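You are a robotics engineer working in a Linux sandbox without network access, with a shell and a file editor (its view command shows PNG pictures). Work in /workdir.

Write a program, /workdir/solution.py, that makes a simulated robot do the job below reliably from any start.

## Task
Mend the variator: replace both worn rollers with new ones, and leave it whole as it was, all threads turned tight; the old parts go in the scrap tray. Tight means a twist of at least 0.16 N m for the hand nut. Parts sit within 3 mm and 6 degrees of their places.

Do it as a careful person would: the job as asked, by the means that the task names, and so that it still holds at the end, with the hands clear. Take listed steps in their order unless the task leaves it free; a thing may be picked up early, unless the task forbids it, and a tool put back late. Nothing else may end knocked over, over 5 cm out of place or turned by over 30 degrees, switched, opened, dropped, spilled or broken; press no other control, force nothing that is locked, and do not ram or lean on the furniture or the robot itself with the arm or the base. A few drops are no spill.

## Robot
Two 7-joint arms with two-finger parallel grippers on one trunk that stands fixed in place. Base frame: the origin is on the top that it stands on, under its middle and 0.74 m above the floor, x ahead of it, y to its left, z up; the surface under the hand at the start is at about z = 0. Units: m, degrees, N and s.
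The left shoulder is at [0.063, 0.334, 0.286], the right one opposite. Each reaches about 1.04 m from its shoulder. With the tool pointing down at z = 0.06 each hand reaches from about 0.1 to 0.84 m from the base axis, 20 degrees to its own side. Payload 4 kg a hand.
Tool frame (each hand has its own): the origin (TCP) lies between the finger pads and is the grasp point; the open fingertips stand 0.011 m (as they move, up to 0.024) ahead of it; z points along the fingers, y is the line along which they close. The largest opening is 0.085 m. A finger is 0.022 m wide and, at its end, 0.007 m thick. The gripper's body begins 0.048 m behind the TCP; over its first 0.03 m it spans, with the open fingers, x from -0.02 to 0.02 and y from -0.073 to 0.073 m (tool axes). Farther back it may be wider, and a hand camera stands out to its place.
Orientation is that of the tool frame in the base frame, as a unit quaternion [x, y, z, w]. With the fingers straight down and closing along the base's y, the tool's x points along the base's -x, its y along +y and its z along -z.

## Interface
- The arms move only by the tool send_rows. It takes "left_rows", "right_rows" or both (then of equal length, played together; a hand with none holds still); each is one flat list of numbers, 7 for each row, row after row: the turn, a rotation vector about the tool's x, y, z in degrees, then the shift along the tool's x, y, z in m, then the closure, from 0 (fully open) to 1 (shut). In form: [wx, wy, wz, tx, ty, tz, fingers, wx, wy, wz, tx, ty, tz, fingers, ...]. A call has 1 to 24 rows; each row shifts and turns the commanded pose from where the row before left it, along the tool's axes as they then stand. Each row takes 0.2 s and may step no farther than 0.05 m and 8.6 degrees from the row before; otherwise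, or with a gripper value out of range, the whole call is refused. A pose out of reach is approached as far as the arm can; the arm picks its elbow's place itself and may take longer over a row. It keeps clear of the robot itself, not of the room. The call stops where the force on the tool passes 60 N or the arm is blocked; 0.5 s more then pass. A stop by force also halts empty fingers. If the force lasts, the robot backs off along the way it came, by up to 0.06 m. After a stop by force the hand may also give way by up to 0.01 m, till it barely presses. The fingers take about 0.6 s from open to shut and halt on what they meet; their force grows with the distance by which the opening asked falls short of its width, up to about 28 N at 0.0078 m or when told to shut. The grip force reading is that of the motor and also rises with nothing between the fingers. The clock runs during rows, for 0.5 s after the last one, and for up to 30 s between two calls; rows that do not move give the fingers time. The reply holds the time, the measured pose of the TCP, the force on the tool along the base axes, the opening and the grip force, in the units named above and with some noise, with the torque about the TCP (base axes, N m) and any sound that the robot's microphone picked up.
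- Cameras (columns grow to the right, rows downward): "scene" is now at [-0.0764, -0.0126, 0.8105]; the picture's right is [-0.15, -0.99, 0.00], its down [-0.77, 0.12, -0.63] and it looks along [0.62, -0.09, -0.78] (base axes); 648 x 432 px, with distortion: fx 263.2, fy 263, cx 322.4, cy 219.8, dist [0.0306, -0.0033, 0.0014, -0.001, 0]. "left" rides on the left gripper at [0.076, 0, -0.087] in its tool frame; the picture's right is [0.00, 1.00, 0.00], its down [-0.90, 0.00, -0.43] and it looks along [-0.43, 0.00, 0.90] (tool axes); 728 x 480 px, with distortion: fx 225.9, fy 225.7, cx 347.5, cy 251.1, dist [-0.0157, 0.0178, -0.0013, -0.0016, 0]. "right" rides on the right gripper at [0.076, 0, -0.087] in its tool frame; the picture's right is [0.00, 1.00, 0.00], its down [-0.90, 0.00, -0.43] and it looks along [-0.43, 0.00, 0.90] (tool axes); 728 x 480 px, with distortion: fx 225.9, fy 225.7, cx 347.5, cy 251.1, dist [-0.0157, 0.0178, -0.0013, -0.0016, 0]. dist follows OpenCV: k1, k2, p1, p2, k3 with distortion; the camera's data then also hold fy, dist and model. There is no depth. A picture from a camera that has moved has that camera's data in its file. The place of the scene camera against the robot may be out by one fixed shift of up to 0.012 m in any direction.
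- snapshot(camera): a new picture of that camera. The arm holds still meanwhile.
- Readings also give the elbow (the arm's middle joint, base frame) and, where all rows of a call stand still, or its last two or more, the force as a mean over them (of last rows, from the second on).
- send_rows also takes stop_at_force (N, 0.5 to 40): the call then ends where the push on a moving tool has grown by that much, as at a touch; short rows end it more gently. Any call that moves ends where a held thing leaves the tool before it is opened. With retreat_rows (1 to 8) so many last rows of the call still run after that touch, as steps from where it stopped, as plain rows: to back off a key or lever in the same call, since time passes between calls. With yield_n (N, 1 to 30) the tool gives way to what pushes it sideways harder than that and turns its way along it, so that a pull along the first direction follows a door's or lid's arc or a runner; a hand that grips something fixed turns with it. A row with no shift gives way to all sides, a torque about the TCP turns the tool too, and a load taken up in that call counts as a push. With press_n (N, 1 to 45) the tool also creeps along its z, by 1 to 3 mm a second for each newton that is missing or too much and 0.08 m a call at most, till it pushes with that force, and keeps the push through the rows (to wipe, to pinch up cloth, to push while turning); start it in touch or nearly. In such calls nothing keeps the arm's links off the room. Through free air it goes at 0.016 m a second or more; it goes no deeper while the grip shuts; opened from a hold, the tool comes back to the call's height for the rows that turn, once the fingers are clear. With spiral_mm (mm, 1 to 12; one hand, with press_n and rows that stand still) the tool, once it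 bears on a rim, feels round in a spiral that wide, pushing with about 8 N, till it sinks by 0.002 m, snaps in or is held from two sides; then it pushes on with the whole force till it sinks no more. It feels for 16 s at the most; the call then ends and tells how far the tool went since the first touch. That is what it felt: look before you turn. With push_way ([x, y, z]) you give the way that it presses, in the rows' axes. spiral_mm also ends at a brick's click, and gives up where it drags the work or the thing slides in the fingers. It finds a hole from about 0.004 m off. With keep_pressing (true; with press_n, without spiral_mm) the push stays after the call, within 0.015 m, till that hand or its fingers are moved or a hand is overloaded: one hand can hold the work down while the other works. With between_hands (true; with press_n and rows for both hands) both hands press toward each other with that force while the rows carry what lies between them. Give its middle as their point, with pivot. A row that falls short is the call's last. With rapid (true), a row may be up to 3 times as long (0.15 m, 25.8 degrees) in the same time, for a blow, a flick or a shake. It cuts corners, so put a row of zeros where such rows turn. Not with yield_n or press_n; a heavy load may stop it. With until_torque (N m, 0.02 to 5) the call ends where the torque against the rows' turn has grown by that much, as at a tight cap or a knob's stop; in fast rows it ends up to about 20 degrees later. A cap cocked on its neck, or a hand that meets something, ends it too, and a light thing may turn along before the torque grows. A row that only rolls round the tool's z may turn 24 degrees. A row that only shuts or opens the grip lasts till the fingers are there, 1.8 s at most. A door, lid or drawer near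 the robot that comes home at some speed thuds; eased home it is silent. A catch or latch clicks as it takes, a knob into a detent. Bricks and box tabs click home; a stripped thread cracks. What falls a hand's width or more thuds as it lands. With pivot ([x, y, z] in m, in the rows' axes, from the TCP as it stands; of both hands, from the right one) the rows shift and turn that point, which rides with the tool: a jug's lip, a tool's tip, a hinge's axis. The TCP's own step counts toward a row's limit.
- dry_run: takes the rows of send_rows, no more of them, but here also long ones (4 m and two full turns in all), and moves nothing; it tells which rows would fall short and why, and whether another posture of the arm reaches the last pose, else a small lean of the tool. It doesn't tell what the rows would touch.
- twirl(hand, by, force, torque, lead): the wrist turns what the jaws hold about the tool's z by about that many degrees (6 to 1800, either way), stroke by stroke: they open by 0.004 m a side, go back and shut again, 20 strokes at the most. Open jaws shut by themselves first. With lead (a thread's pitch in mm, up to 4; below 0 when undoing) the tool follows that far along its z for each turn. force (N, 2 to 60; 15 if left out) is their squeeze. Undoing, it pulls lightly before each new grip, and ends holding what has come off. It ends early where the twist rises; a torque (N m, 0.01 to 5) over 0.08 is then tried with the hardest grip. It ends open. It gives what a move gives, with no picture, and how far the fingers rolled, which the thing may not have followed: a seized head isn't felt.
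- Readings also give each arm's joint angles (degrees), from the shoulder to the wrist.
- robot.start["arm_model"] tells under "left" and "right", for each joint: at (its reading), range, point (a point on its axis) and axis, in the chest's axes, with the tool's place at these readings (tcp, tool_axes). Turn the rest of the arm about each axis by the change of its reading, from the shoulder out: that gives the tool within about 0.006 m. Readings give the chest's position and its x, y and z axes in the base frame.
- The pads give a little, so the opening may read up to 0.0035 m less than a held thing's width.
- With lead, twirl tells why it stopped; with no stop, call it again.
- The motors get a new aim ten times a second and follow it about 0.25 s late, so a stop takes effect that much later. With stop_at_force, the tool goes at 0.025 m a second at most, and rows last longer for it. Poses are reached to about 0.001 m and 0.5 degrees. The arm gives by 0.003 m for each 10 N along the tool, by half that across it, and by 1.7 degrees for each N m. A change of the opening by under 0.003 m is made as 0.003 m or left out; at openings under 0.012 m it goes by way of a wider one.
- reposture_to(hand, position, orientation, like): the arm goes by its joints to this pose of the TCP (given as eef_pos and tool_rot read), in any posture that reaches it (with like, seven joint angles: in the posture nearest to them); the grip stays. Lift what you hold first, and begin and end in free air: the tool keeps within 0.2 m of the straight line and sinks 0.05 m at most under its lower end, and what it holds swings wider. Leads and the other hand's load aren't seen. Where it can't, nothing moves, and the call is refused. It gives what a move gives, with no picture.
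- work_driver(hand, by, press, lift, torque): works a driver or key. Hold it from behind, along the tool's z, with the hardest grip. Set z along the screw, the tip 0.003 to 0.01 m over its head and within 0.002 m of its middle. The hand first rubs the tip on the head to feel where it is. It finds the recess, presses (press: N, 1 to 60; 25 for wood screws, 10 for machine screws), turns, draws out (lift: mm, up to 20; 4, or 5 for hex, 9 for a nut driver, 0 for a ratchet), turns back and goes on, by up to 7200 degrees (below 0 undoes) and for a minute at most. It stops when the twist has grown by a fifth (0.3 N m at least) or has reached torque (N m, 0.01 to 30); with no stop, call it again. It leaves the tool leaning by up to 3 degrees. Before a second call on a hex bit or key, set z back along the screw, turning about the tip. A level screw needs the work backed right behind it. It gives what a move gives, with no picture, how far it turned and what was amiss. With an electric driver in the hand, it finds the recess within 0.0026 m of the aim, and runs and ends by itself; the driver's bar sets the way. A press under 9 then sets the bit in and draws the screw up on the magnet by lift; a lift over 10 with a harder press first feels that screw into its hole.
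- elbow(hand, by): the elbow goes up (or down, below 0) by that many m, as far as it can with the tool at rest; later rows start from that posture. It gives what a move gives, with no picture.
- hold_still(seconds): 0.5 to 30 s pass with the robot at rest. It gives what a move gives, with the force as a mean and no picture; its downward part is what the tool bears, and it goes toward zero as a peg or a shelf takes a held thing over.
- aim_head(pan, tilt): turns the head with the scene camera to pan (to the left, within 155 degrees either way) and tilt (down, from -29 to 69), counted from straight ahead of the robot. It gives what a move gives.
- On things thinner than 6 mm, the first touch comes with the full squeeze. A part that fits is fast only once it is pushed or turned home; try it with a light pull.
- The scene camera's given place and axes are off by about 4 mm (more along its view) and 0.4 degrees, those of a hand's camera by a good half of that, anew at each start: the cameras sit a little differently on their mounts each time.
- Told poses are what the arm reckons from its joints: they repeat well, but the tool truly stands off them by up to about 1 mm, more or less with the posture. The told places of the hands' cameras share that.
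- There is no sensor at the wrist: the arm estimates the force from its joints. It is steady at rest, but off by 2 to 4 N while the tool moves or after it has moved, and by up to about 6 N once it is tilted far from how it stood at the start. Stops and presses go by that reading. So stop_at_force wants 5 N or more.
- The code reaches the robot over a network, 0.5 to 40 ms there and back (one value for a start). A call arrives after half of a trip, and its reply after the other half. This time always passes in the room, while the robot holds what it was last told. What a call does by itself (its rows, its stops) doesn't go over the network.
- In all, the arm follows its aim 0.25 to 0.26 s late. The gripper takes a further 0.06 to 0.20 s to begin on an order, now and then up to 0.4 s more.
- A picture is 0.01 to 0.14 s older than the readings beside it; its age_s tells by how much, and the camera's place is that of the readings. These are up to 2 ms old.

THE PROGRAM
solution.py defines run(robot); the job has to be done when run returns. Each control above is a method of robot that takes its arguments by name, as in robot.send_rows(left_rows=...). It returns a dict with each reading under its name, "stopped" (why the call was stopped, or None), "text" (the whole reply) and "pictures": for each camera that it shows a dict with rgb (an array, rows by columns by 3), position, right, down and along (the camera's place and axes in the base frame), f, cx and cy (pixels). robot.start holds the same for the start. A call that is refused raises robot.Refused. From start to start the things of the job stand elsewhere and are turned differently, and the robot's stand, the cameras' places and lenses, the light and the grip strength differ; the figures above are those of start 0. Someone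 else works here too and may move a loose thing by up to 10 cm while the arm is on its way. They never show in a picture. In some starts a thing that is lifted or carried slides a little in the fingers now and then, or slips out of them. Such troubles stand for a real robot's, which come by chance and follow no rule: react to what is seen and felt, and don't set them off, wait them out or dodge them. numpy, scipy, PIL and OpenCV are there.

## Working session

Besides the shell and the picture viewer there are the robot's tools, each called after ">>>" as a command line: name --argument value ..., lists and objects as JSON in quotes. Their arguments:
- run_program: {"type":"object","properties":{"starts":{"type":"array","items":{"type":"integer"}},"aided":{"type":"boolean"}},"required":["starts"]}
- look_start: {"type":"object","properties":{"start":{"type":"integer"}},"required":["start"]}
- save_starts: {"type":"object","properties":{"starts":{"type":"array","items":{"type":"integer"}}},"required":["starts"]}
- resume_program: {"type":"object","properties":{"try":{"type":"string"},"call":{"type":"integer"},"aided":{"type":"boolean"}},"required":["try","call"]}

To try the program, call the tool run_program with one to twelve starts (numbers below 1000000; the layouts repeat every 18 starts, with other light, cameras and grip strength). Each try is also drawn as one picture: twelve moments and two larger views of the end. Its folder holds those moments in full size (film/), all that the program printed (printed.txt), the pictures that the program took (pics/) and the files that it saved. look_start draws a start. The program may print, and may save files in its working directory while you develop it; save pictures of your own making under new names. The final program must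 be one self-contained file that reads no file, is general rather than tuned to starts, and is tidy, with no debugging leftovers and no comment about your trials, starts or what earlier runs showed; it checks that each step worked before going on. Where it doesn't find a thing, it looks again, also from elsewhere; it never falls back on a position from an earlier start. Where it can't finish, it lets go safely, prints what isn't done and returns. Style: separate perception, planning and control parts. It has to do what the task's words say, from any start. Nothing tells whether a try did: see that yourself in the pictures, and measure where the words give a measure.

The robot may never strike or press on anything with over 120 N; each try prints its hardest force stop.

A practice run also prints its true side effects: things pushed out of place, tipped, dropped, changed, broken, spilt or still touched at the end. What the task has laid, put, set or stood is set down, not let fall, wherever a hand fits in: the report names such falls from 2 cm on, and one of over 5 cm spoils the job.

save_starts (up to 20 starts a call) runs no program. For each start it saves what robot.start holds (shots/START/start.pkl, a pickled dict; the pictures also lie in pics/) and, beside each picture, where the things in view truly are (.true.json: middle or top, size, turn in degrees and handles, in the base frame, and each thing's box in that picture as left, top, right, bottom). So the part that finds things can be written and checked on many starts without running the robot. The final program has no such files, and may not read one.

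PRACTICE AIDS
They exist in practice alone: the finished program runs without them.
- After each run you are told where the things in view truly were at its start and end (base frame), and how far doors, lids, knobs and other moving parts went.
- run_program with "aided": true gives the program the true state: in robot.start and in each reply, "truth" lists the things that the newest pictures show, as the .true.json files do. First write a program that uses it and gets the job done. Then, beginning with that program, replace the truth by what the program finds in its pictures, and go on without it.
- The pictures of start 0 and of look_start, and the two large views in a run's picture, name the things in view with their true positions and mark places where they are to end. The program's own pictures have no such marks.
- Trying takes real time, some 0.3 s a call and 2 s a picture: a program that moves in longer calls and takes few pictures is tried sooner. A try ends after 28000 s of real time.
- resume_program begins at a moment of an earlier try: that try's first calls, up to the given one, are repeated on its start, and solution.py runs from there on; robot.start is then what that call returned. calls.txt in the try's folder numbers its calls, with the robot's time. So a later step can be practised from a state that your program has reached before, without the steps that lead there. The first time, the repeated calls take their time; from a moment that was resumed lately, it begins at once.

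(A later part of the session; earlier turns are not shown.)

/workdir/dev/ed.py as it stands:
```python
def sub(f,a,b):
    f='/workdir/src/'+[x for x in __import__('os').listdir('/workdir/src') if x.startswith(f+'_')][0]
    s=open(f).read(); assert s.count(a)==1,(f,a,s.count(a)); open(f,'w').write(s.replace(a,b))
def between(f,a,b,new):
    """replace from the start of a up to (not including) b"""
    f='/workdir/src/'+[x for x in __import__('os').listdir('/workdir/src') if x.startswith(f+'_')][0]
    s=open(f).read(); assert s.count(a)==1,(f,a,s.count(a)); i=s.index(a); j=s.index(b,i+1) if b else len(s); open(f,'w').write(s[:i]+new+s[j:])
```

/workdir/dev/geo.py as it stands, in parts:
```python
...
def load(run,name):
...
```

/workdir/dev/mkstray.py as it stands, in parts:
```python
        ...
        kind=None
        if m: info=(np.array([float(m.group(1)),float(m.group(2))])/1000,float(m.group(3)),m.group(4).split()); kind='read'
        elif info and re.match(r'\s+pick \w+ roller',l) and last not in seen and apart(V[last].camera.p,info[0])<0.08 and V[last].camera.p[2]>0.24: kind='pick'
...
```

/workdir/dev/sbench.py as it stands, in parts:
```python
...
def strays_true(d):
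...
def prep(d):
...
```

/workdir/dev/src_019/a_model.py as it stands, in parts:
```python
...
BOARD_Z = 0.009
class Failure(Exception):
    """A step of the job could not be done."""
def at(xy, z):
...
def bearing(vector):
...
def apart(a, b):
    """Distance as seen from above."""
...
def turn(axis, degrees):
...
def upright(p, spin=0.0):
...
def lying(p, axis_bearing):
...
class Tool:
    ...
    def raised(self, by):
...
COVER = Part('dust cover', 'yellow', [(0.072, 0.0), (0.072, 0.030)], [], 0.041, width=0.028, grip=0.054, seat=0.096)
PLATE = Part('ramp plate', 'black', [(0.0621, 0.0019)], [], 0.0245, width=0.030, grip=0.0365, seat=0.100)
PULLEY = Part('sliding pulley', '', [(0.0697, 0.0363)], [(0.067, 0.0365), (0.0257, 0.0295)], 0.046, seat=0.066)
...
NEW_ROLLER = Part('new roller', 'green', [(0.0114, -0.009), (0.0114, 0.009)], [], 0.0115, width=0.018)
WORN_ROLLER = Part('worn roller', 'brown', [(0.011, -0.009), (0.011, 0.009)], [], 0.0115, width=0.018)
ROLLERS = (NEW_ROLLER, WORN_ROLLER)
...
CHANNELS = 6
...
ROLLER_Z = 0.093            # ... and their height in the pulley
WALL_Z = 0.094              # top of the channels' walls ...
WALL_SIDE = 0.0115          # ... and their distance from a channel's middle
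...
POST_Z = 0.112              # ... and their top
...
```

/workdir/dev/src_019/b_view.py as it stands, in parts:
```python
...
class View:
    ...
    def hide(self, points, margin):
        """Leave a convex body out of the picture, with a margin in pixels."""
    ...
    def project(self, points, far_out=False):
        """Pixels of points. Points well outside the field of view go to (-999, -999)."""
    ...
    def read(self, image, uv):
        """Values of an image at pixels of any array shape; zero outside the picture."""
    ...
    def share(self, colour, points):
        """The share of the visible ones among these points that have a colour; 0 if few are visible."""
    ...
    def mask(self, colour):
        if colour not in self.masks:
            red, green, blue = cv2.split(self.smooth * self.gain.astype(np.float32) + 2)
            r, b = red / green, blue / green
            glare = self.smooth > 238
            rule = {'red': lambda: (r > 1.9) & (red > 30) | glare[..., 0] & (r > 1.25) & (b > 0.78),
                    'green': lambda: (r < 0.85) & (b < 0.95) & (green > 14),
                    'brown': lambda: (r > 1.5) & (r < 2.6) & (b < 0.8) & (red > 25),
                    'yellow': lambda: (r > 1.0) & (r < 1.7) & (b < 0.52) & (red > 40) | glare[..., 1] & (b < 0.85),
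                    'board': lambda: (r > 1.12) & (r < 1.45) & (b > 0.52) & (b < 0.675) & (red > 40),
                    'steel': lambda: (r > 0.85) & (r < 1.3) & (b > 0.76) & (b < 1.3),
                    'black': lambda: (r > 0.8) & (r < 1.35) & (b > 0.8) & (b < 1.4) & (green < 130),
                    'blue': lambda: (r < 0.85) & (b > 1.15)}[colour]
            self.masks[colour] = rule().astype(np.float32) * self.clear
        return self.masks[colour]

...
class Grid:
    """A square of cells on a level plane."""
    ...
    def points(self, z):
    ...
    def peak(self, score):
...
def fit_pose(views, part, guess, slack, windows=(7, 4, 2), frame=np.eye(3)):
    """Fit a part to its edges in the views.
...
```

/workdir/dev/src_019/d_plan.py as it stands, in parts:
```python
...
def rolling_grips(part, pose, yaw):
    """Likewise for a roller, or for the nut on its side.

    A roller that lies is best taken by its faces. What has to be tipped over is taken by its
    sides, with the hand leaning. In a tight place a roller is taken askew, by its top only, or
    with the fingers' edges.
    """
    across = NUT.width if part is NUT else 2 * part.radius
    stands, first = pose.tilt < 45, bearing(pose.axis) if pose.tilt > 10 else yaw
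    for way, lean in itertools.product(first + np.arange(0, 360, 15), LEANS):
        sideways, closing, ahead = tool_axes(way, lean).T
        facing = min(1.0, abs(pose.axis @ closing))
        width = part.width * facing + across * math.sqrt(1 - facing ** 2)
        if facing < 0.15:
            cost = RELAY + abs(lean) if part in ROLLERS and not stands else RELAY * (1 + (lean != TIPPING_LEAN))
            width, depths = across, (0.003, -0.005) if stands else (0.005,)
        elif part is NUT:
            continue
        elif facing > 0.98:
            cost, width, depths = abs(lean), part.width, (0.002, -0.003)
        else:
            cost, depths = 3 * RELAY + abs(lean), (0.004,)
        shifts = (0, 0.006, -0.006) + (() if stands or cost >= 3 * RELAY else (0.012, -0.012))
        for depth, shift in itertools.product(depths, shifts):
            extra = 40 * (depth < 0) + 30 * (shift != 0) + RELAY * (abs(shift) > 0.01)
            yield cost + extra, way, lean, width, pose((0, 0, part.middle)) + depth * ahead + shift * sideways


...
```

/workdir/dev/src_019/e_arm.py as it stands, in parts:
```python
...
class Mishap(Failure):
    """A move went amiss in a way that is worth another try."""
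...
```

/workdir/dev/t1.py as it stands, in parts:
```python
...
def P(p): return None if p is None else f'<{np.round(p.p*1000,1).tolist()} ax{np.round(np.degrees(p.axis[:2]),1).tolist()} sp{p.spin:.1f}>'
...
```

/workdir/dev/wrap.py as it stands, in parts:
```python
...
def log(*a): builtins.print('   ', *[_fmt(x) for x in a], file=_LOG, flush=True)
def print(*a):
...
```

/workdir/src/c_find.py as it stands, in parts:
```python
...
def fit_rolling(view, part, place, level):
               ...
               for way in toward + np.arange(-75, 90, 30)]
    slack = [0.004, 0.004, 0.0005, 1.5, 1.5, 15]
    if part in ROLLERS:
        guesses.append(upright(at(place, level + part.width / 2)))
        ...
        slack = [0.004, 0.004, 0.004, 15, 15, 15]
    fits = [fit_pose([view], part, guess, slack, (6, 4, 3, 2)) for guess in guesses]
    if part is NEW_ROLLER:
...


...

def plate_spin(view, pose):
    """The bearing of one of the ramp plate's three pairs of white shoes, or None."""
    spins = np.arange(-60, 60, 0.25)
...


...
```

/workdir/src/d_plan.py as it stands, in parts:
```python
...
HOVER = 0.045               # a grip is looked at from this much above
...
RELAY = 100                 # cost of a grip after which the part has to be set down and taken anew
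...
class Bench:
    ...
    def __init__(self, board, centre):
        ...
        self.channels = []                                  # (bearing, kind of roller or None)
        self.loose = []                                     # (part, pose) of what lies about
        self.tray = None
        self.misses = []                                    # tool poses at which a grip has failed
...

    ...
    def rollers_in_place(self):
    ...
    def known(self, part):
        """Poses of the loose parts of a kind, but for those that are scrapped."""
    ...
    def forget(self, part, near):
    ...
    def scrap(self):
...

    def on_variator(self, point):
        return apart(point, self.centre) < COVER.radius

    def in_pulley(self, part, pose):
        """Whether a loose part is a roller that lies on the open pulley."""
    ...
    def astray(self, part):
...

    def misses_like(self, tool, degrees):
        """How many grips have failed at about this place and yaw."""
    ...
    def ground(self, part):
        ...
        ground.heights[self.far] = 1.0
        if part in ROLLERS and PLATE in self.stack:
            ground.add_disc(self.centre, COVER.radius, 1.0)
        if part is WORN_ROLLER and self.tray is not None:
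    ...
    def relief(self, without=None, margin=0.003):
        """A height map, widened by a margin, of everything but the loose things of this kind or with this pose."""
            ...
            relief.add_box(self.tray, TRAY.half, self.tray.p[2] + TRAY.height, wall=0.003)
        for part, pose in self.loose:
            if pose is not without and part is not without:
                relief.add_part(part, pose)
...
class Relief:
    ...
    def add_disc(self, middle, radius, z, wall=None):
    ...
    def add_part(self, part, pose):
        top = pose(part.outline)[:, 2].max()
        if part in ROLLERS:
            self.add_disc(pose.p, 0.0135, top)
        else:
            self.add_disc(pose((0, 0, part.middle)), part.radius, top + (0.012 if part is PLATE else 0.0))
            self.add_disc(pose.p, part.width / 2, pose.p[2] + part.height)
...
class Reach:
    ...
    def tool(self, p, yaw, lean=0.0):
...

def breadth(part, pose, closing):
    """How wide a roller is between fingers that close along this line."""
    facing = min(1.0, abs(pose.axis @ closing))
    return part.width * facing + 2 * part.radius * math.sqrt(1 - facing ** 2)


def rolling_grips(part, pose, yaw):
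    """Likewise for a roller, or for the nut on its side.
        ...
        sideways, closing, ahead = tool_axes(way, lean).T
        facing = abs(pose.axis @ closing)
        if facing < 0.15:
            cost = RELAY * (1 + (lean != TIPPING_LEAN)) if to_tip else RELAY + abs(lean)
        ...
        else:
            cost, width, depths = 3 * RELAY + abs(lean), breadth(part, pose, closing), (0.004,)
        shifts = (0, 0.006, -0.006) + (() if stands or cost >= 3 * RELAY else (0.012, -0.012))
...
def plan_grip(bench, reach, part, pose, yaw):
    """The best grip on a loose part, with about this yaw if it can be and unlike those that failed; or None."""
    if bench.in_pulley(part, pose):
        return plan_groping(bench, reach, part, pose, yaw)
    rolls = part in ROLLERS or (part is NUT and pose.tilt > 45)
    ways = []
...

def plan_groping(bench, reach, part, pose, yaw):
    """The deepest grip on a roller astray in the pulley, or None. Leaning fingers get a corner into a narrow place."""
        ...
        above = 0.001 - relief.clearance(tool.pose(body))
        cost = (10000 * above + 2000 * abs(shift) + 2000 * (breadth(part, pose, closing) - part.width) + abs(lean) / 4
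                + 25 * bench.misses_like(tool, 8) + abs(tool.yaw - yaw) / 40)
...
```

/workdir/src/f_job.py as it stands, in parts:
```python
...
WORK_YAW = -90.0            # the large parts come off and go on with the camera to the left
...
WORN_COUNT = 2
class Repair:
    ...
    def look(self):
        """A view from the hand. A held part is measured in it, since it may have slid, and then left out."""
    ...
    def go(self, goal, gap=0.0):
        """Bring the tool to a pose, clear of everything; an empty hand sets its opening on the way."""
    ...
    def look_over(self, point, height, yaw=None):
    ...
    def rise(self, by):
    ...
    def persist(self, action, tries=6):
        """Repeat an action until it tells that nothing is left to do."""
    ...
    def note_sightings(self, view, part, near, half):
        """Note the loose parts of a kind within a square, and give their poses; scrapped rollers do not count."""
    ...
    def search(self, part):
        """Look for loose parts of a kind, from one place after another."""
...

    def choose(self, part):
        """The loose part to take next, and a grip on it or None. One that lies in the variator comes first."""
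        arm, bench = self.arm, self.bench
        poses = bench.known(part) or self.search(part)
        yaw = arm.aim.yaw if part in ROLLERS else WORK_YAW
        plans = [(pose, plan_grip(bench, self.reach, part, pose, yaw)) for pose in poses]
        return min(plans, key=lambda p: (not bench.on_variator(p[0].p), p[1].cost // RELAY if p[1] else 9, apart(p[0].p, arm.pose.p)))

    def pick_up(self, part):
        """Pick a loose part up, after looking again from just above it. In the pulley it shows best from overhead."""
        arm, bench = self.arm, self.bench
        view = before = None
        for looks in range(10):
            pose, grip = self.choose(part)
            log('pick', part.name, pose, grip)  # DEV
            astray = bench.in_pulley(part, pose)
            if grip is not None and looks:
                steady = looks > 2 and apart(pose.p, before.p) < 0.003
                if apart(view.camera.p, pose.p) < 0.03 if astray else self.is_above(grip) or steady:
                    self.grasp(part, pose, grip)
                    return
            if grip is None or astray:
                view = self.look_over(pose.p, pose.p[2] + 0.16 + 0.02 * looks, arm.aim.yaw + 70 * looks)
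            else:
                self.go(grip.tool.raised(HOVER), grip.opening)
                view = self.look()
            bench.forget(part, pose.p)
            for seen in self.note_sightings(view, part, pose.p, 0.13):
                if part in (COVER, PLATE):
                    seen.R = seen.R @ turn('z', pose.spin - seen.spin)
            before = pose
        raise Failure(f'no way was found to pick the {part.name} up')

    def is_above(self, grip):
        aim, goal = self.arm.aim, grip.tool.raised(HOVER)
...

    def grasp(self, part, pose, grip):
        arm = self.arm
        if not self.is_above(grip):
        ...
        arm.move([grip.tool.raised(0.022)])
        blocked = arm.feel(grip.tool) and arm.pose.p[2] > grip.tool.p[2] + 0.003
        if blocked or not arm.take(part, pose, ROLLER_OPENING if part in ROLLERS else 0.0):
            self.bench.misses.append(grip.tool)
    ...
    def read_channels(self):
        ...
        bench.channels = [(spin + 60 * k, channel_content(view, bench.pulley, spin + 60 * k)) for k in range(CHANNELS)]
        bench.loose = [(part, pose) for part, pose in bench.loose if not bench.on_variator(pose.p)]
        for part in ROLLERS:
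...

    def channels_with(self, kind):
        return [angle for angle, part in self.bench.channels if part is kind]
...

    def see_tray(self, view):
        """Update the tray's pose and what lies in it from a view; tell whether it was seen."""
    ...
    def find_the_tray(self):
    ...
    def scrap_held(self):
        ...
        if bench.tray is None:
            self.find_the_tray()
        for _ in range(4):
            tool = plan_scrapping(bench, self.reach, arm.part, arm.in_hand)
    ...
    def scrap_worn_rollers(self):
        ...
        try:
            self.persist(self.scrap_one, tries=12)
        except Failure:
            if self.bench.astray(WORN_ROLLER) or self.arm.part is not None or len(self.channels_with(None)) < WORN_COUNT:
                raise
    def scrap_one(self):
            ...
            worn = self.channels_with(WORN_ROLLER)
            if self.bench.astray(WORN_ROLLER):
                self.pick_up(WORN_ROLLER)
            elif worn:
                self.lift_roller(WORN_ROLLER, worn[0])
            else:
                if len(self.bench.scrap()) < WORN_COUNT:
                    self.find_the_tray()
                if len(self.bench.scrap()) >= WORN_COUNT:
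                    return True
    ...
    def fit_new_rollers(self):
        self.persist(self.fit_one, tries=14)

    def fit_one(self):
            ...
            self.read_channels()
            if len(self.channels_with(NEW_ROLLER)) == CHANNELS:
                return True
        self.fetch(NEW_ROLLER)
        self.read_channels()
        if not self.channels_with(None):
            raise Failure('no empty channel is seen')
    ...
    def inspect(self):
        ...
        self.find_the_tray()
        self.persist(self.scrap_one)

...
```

```bash
cd /workdir; cat > /tmp/e4.py <<'E'
exec(open('dev/ed.py').read())
between('c','''    slack = [0.004, 0.004, 0.0005, 1.5, 1.5, 15]
''','''    fits = [fit_pose([view], part, guess, slack, (6, 4, 3, 2))''','''    if part in ROLLERS:
        guesses.append(upright(at(place, level + part.width / 2)))
    slack = [0.004, 0.004, 0.0005, 1.5, 1.5, 15] if level <= BOARD_Z + 0.001 else [0.004, 0.004, 0.004, 8, 8, 15]
''')
sub('c','''def plate_spin(view, pose):''','''def find_strays(view, centre):
    """Kind and rough pose of each roller in the grey, open pulley, as seen from overhead."""
    grid = Grid(centre, COVER.radius, 0.001)
    cells, found = grid.points(STRAY_Z), []
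    vivid = view.read(np.maximum(view.mask('vivid'), view.mask('green')), view.project(cells))
    vivid[np.linalg.norm(cells[..., :2] - centre, axis=-1) > PULLEY.radius - 0.004] = 0
    while True:
        xy, score = grid.peak(cv2.GaussianBlur(vivid, (0, 0), 8))
        if score < 0.25:
            return found
        patch = (np.linalg.norm(cells[..., :2] - xy, axis=-1) < 0.016) & (vivid > 0)
        part = NEW_ROLLER if view.share('green', cells[patch]) > 0.2 else WORN_ROLLER
        found.append((part, lying(at(xy, STRAY_Z), bearing(xy - centre) + 90)))
        vivid[patch] = 0


def plate_spin(view, pose):''')
sub('b','''                    'blue': lambda: (r < 0.85) & (b > 1.15)}[colour]''','''                    'vivid': lambda: np.minimum(np.minimum(r, b), 1) < 0.6 * np.maximum(r, 1)}[colour]''')
sub('a','''WALL_Z = 0.094 ''','''STRAY_Z = 0.096             # about the height of one that has fallen beside its channel
WALL_Z = 0.094 ''')
sub('d','''        self.loose = []                                     # (part, pose) of what lies about
''','''        self.strays = []                                    # (kind, pose) of rollers elsewhere in the pulley
        self.loose = []                                     # (part, pose) of what lies about
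''')
between('d','''    def on_variator(self, point):''','''    def misses_like''','')
sub('d','''        if part in ROLLERS and PLATE in self.stack:
''','''        if part in ROLLERS:
''')
sub('d','''        for part, pose in self.loose:
            if pose is not without''','''        for part, pose in self.strays:
            relief.add_disc(pose.p, part.radius, POST_Z)
        for part, pose in self.loose:
            if pose is not without''')
sub('d','''    if bench.in_pulley(part, pose):
        return plan_groping(bench, reach, part, pose, yaw)
''','')
sub('d','''def plan_groping(bench, reach, part, pose, yaw):''','''def plan_groping(bench, reach, pose, yaw):''')
sub('d','''2000 * (breadth(part, pose, closing) - part.width) + abs(lean) / 4''','''15 * (1 - abs(pose.axis @ closing)) + abs(lean) / 4''')
between('d','''def breadth(part, pose, closing):''','''def rolling_grips''','')
sub('d','''        facing = abs(pose.axis @ closing)
        if facing''','''        facing = min(1.0, abs(pose.axis @ closing))
        width = part.width * facing + across * math.sqrt(1 - facing ** 2)
        if facing''')
sub('d','''            cost, width, depths = 3 * RELAY + abs(lean), breadth(part, pose, closing), (0.004,)''','''            cost, depths = 3 * RELAY + abs(lean), (0.004,)''')
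between('f','''    def choose(self, part):''','''    def is_above(self, grip):''','''    def choose(self, part):
        """The loose part to take next, and a grip on it or None."""
        arm, bench = self.arm, self.bench
        poses = bench.known(part) or self.search(part)
        yaw = arm.aim.yaw if part in ROLLERS else WORK_YAW
        plans = [(pose, plan_grip(bench, self.reach, part, pose, yaw)) for pose in poses]
        return min(plans, key=lambda p: (p[1].cost // RELAY if p[1] else math.inf, apart(p[0].p, arm.pose.p)))

    def pick_up(self, part):
        """Pick a loose part up, after looking again from just above it."""
        arm, bench = self.arm, self.bench
        before = None
        for looks in range(10):
            pose, grip = self.choose(part)
            log('pick', part.name, pose, grip)  # DEV
            if grip is None:
                view = self.look_over(pose.p, pose.p[2] + 0.16 + 0.02 * looks, arm.aim.yaw + 70 * looks)
            elif looks and (self.is_above(grip) or (looks > 2 and apart(pose.p, before.p) < 0.003)):
                self.grasp(part, pose, grip)
                return
            else:
                self.go(grip.tool.raised(HOVER), grip.opening)
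                view = self.look()
            bench.forget(part, pose.p)
            for seen in self.note_sightings(view, part, pose.p, 0.13):
                if part in (COVER, PLATE):
                    seen.R = seen.R @ turn('z', pose.spin - seen.spin)
            before = pose
        raise Failure(f'no way was found to pick the {part.name} up')

''')
sub('f','''    def grasp(self, part, pose, grip):
''','''    def grasp(self, part, pose, grip, short=0.003):
        """Go down into a grip, or stop at a touch so much short of it, and take the part."""
''')
sub('f','''grip.tool.p[2] + 0.003
        if blocked''','''grip.tool.p[2] + short
        if blocked''')
between('f','''        bench.loose = [(part, pose) for part, pose in bench.loose if not bench.on_variator(pose.p)]''','''    def channels_with''','''        for part, pose in bench.rollers_in_place():
            view.hide(pose(part.outline), 3)
        bench.strays = find_strays(view, bench.pulley)
        log('channels', bench.pulley, spin, bench.posts, [p and p.name[0] for _, p in bench.channels], [(p.name, q) for p, q in bench.strays])  # DEV

''')
sub('f','''    def see_tray(self, view):''','''    def astray(self, kind):
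        return [pose for part, pose in self.bench.strays if part is kind]

    def lift_stray(self, part):
        """Take a roller that has fallen into the pulley beside its channel, or askew into it."""
        pose = self.astray(part)[0]
        grip = plan_groping(self.bench, self.reach, pose, self.arm.aim.yaw)
        log('pick stray', part.name, pose, grip)  # DEV
        if grip is None:
            raise Mishap(f'the {part.name} lies out of reach in the pulley')
        self.grasp(part, pose, grip, short=0.012)
        self.rise(0.03)
        self.bench.strays = [stray for stray in self.bench.strays if stray[1] is not pose]

    def see_tray(self, view):''')
sub('f','''if self.bench.astray(WORN_ROLLER) or self.arm.part''','''if self.astray(WORN_ROLLER) or self.arm.part''')
sub('f','''            if self.bench.astray(WORN_ROLLER):
                self.pick_up(WORN_ROLLER)
''','''            if self.astray(WORN_ROLLER):
                self.lift_stray(WORN_ROLLER)
''')
sub('f','''                if len(self.bench.scrap()) < WORN_COUNT:
                    self.find_the_tray()
''','''                self.find_the_tray()
''')
sub('f','''        self.find_the_tray()
        self.persist(self.scrap_one)''','''        self.persist(self.scrap_one)''')
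sub('f','''            if len(self.channels_with(NEW_ROLLER)) == CHANNELS:
                return True
''','''            if len(self.channels_with(NEW_ROLLER)) == CHANNELS:
                return True
            if self.astray(NEW_ROLLER):
                self.lift_stray(NEW_ROLLER)
''')
sub('f','''self.persist(self.scrap_one, tries=12)''','''self.persist(self.scrap_one, tries=16)''')
sub('f','''self.persist(self.fit_one, tries=14)''','''self.persist(self.fit_one, tries=16)''')
E
python /tmp/e4.py; grep -n "'blue'\|on_variator\|in_pulley" src/*.py
sed -i "s/m.group(4).split())/m.group(4).replace(' roller','').split())/" dev/mkstray.py
python - <<'E'
import pickle
D=pickle.load(open('/workdir/dev/stray.pkl','rb'))
for d in D: d['info']=(d['info'][0],d['info'][1],[x for x in d['info'][2] if x!='roller'])
pickle.dump(D,open('/workdir/dev/stray.pkl','wb'))
E
cat > dev/pk.py <<'E'
exec(open('/workdir/dev/sbench.py').read())
errs=[]; worst=0
for d in D:
    if d['kind']!='read': continue
    st=strays_true(d); v=prep(d); c=d['info'][0]
    f=find_strays(v,c)
    off=c-np.array([0.47 if c[0]<0.5 else 0.52,-0.23])
    if len(f)!=len(st): print(d['run'],d['k'],d['info'][2],'true',[(r[0],np.round(r[1]*1000)) for r in st],'found',[(p.name,P(q)) for p,q in f]); continue
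    for part,q in f:
        r=min(st,key=lambda r:apart(r[1],q.p)); e=q.p[:2]-r[1][:2]-off; u=(q.p[:2]-c)/np.linalg.norm(q.p[:2]-c)
        errs.append((e@u,e[0]*u[1]-e[1]*u[0]))
        if ('worn' in r[0])!=(part is WORN_ROLLER) or np.linalg.norm(e)>0.004: print(d['run'],d['k'],r[0],np.round(r[1]*1000),part.name,P(q))
errs=np.array(errs)*1000; print(len(errs),errs.mean(0),errs.std(0),abs(errs).max(0))
E
python dev/pk.py
```

```text
021_start1 208 variator roller [ 513. -268.  105.] new roller <[513.9, -269.6, 96.0] ax[56.7, -8.1] sp-8.1>
021_start1 217 variator roller [ 513. -268.  105.] new roller <[514.0, -269.6, 96.0] ax[56.7, -8.1] sp-8.1>
021_start1 226 variator roller [ 513. -268.  105.] new roller <[514.2, -269.3, 96.0] ax[56.7, -8.1] sp-8.1>
021_start4 135 variator roller [ 556. -209.  101.] new roller <[557.7, -217.0, 96.0] ax[-18.1, 54.4] sp108.4>
021_start4 135 variator roller [ 558. -230.   93.] new roller <[557.7, -236.0, 96.0] ax[8.7, 56.6] sp81.3>
021_start4 144 variator roller [ 556. -209.  100.] new roller <[556.0, -218.5, 96.0] ax[-17.3, 54.6] sp107.5>
021_start4 144 variator roller [ 557. -231.   94.] new roller <[557.0, -237.5, 96.0] ax[10.1, 56.4] sp79.8>
021_start4 153 ['None', 'None', 'n', 'n', 'None', 'n'] true [('variator roller', array([ 558., -231.,   94.])), ('variator roller', array([ 557., -209.,  100.]))] found [('new roller', '<[557.4, -218.6, 96.0] ax[-16.8, 54.8] sp107.1>'), ('new roller', '<[557.4, -237.6, 96.0] ax[10.1, 56.4] sp79.8>'), ('new roller', '<[558.4, -200.6, 96.0] ax[-34.4, 45.8] sp126.9>')]
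021_start4 162 variator roller [ 557. -209.  100.] new roller <[557.3, -217.4, 96.0] ax[-18.1, 54.4] sp108.4>
021_start4 162 variator roller [ 558. -230.   93.] new roller <[556.3, -236.4, 96.0] ax[8.9, 56.6] sp81.0>
021_start4 171 variator roller [ 556. -209.  100.] new roller <[556.8, -218.9, 96.0] ax[-16.8, 54.8] sp107.1>
021_start4 171 variator roller [ 558. -230.   93.] new roller <[555.8, -236.9, 96.0] ax[8.9, 56.6] sp81.0>
021_start4 180 variator roller [ 557. -210.  100.] new roller <[557.7, -218.5, 96.0] ax[-16.8, 54.8] sp107.1>
021_start4 180 variator roller [ 558. -231.   93.] new roller <[556.7, -237.5, 96.0] ax[10.4, 56.3] sp79.6>
021_start4 189 variator roller [ 557. -210.  101.] new roller <[557.4, -219.2, 96.0] ax[-15.6, 55.1] sp105.8>
021_start4 189 variator roller [ 558. -231.   93.] new roller <[556.4, -237.2, 96.0] ax[10.4, 56.3] sp79.6>
021_start4 198 variator roller [ 558. -211.  101.] new roller <[558.0, -219.8, 96.0] ax[-14.2, 55.5] sp104.4>
021_start4 198 variator roller [ 557. -232.   94.] new roller <[557.0, -238.8, 96.0] ax[13.2, 55.8] sp76.7>
158 [1.18 0.67] [1.28 2.31] [4.   9.48]
```

```bash
cd /workdir; ls; ls dev; wc -l src/*.py; cat build.py
```

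```text
build.py
dev
last.sh
m_left0.png
m_left1.png
m_right0.png
m_right1.png
m_scene0.png
m_scene1.png
mont.py
pics
runs
shots
solution.py
src
start0
v.png
v1.png
v2.png
brief.sh
cal0.npy
e1.py
e2.py
e3.py
e4.py
e5.py
e6.py
e7.py
e8.py
ed.py
ends.py
fbench.py
g1.py
g2.py
g3.py
gcov.py
geo.py
kin.py
lib0.py
lib1.py
m2.py
mkbench.py
mkstray.py
pk.py
pk2.py
pk3.py
rbench.py
sbench.py
src_017
src_018
src_019
stray.pkl
t1.py
wrap.py
   220 src/a_model.py
   245 src/b_view.py
   322 src/c_find.py
   464 src/d_plan.py
   159 src/e_arm.py
   684 src/f_job.py
  2094 total
"""build.py final | dev [--until N] [--from RUN STEP]"""
import sys,glob,pickle,base64,zlib
src=''.join(open(f).read() for f in sorted(glob.glob('/workdir/src/[a-z]_*.py')))
a=sys.argv[1:]
if a[0]=='final':
    out=''.join(l for l in src.splitlines(True) if not l.rstrip().endswith('# DEV'))
else:
    s0,s1,state,call=0,99,'',0
    if '--until' in a: s1=int(a[a.index('--until')+1])
    if '--from' in a:
        run,s0=a[a.index('--from')+1],int(a[a.index('--from')+2])
        d=sorted(glob.glob(f'/workdir/runs/{run}*'),key=len)[0]
        state=open(f'{d}/state{s0}.txt').read(); call=pickle.loads(zlib.decompress(base64.b64decode(state)))['call']
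        print('resume',d.split('/')[-1],'call',call)
    chaos=eval(a[a.index('--chaos')+1]) if '--chaos' in a else None
    out=src+f'\nCHAOS={chaos!r}\nSTEP0,STEP1,CALL0,STATE={s0},{s1},{call},{state!r}\n'+open('/workdir/dev/wrap.py').read()
open('/workdir/solution.py','w').write(out); compile(out,'s','exec'); print(len(out.splitlines()),'lines')
```

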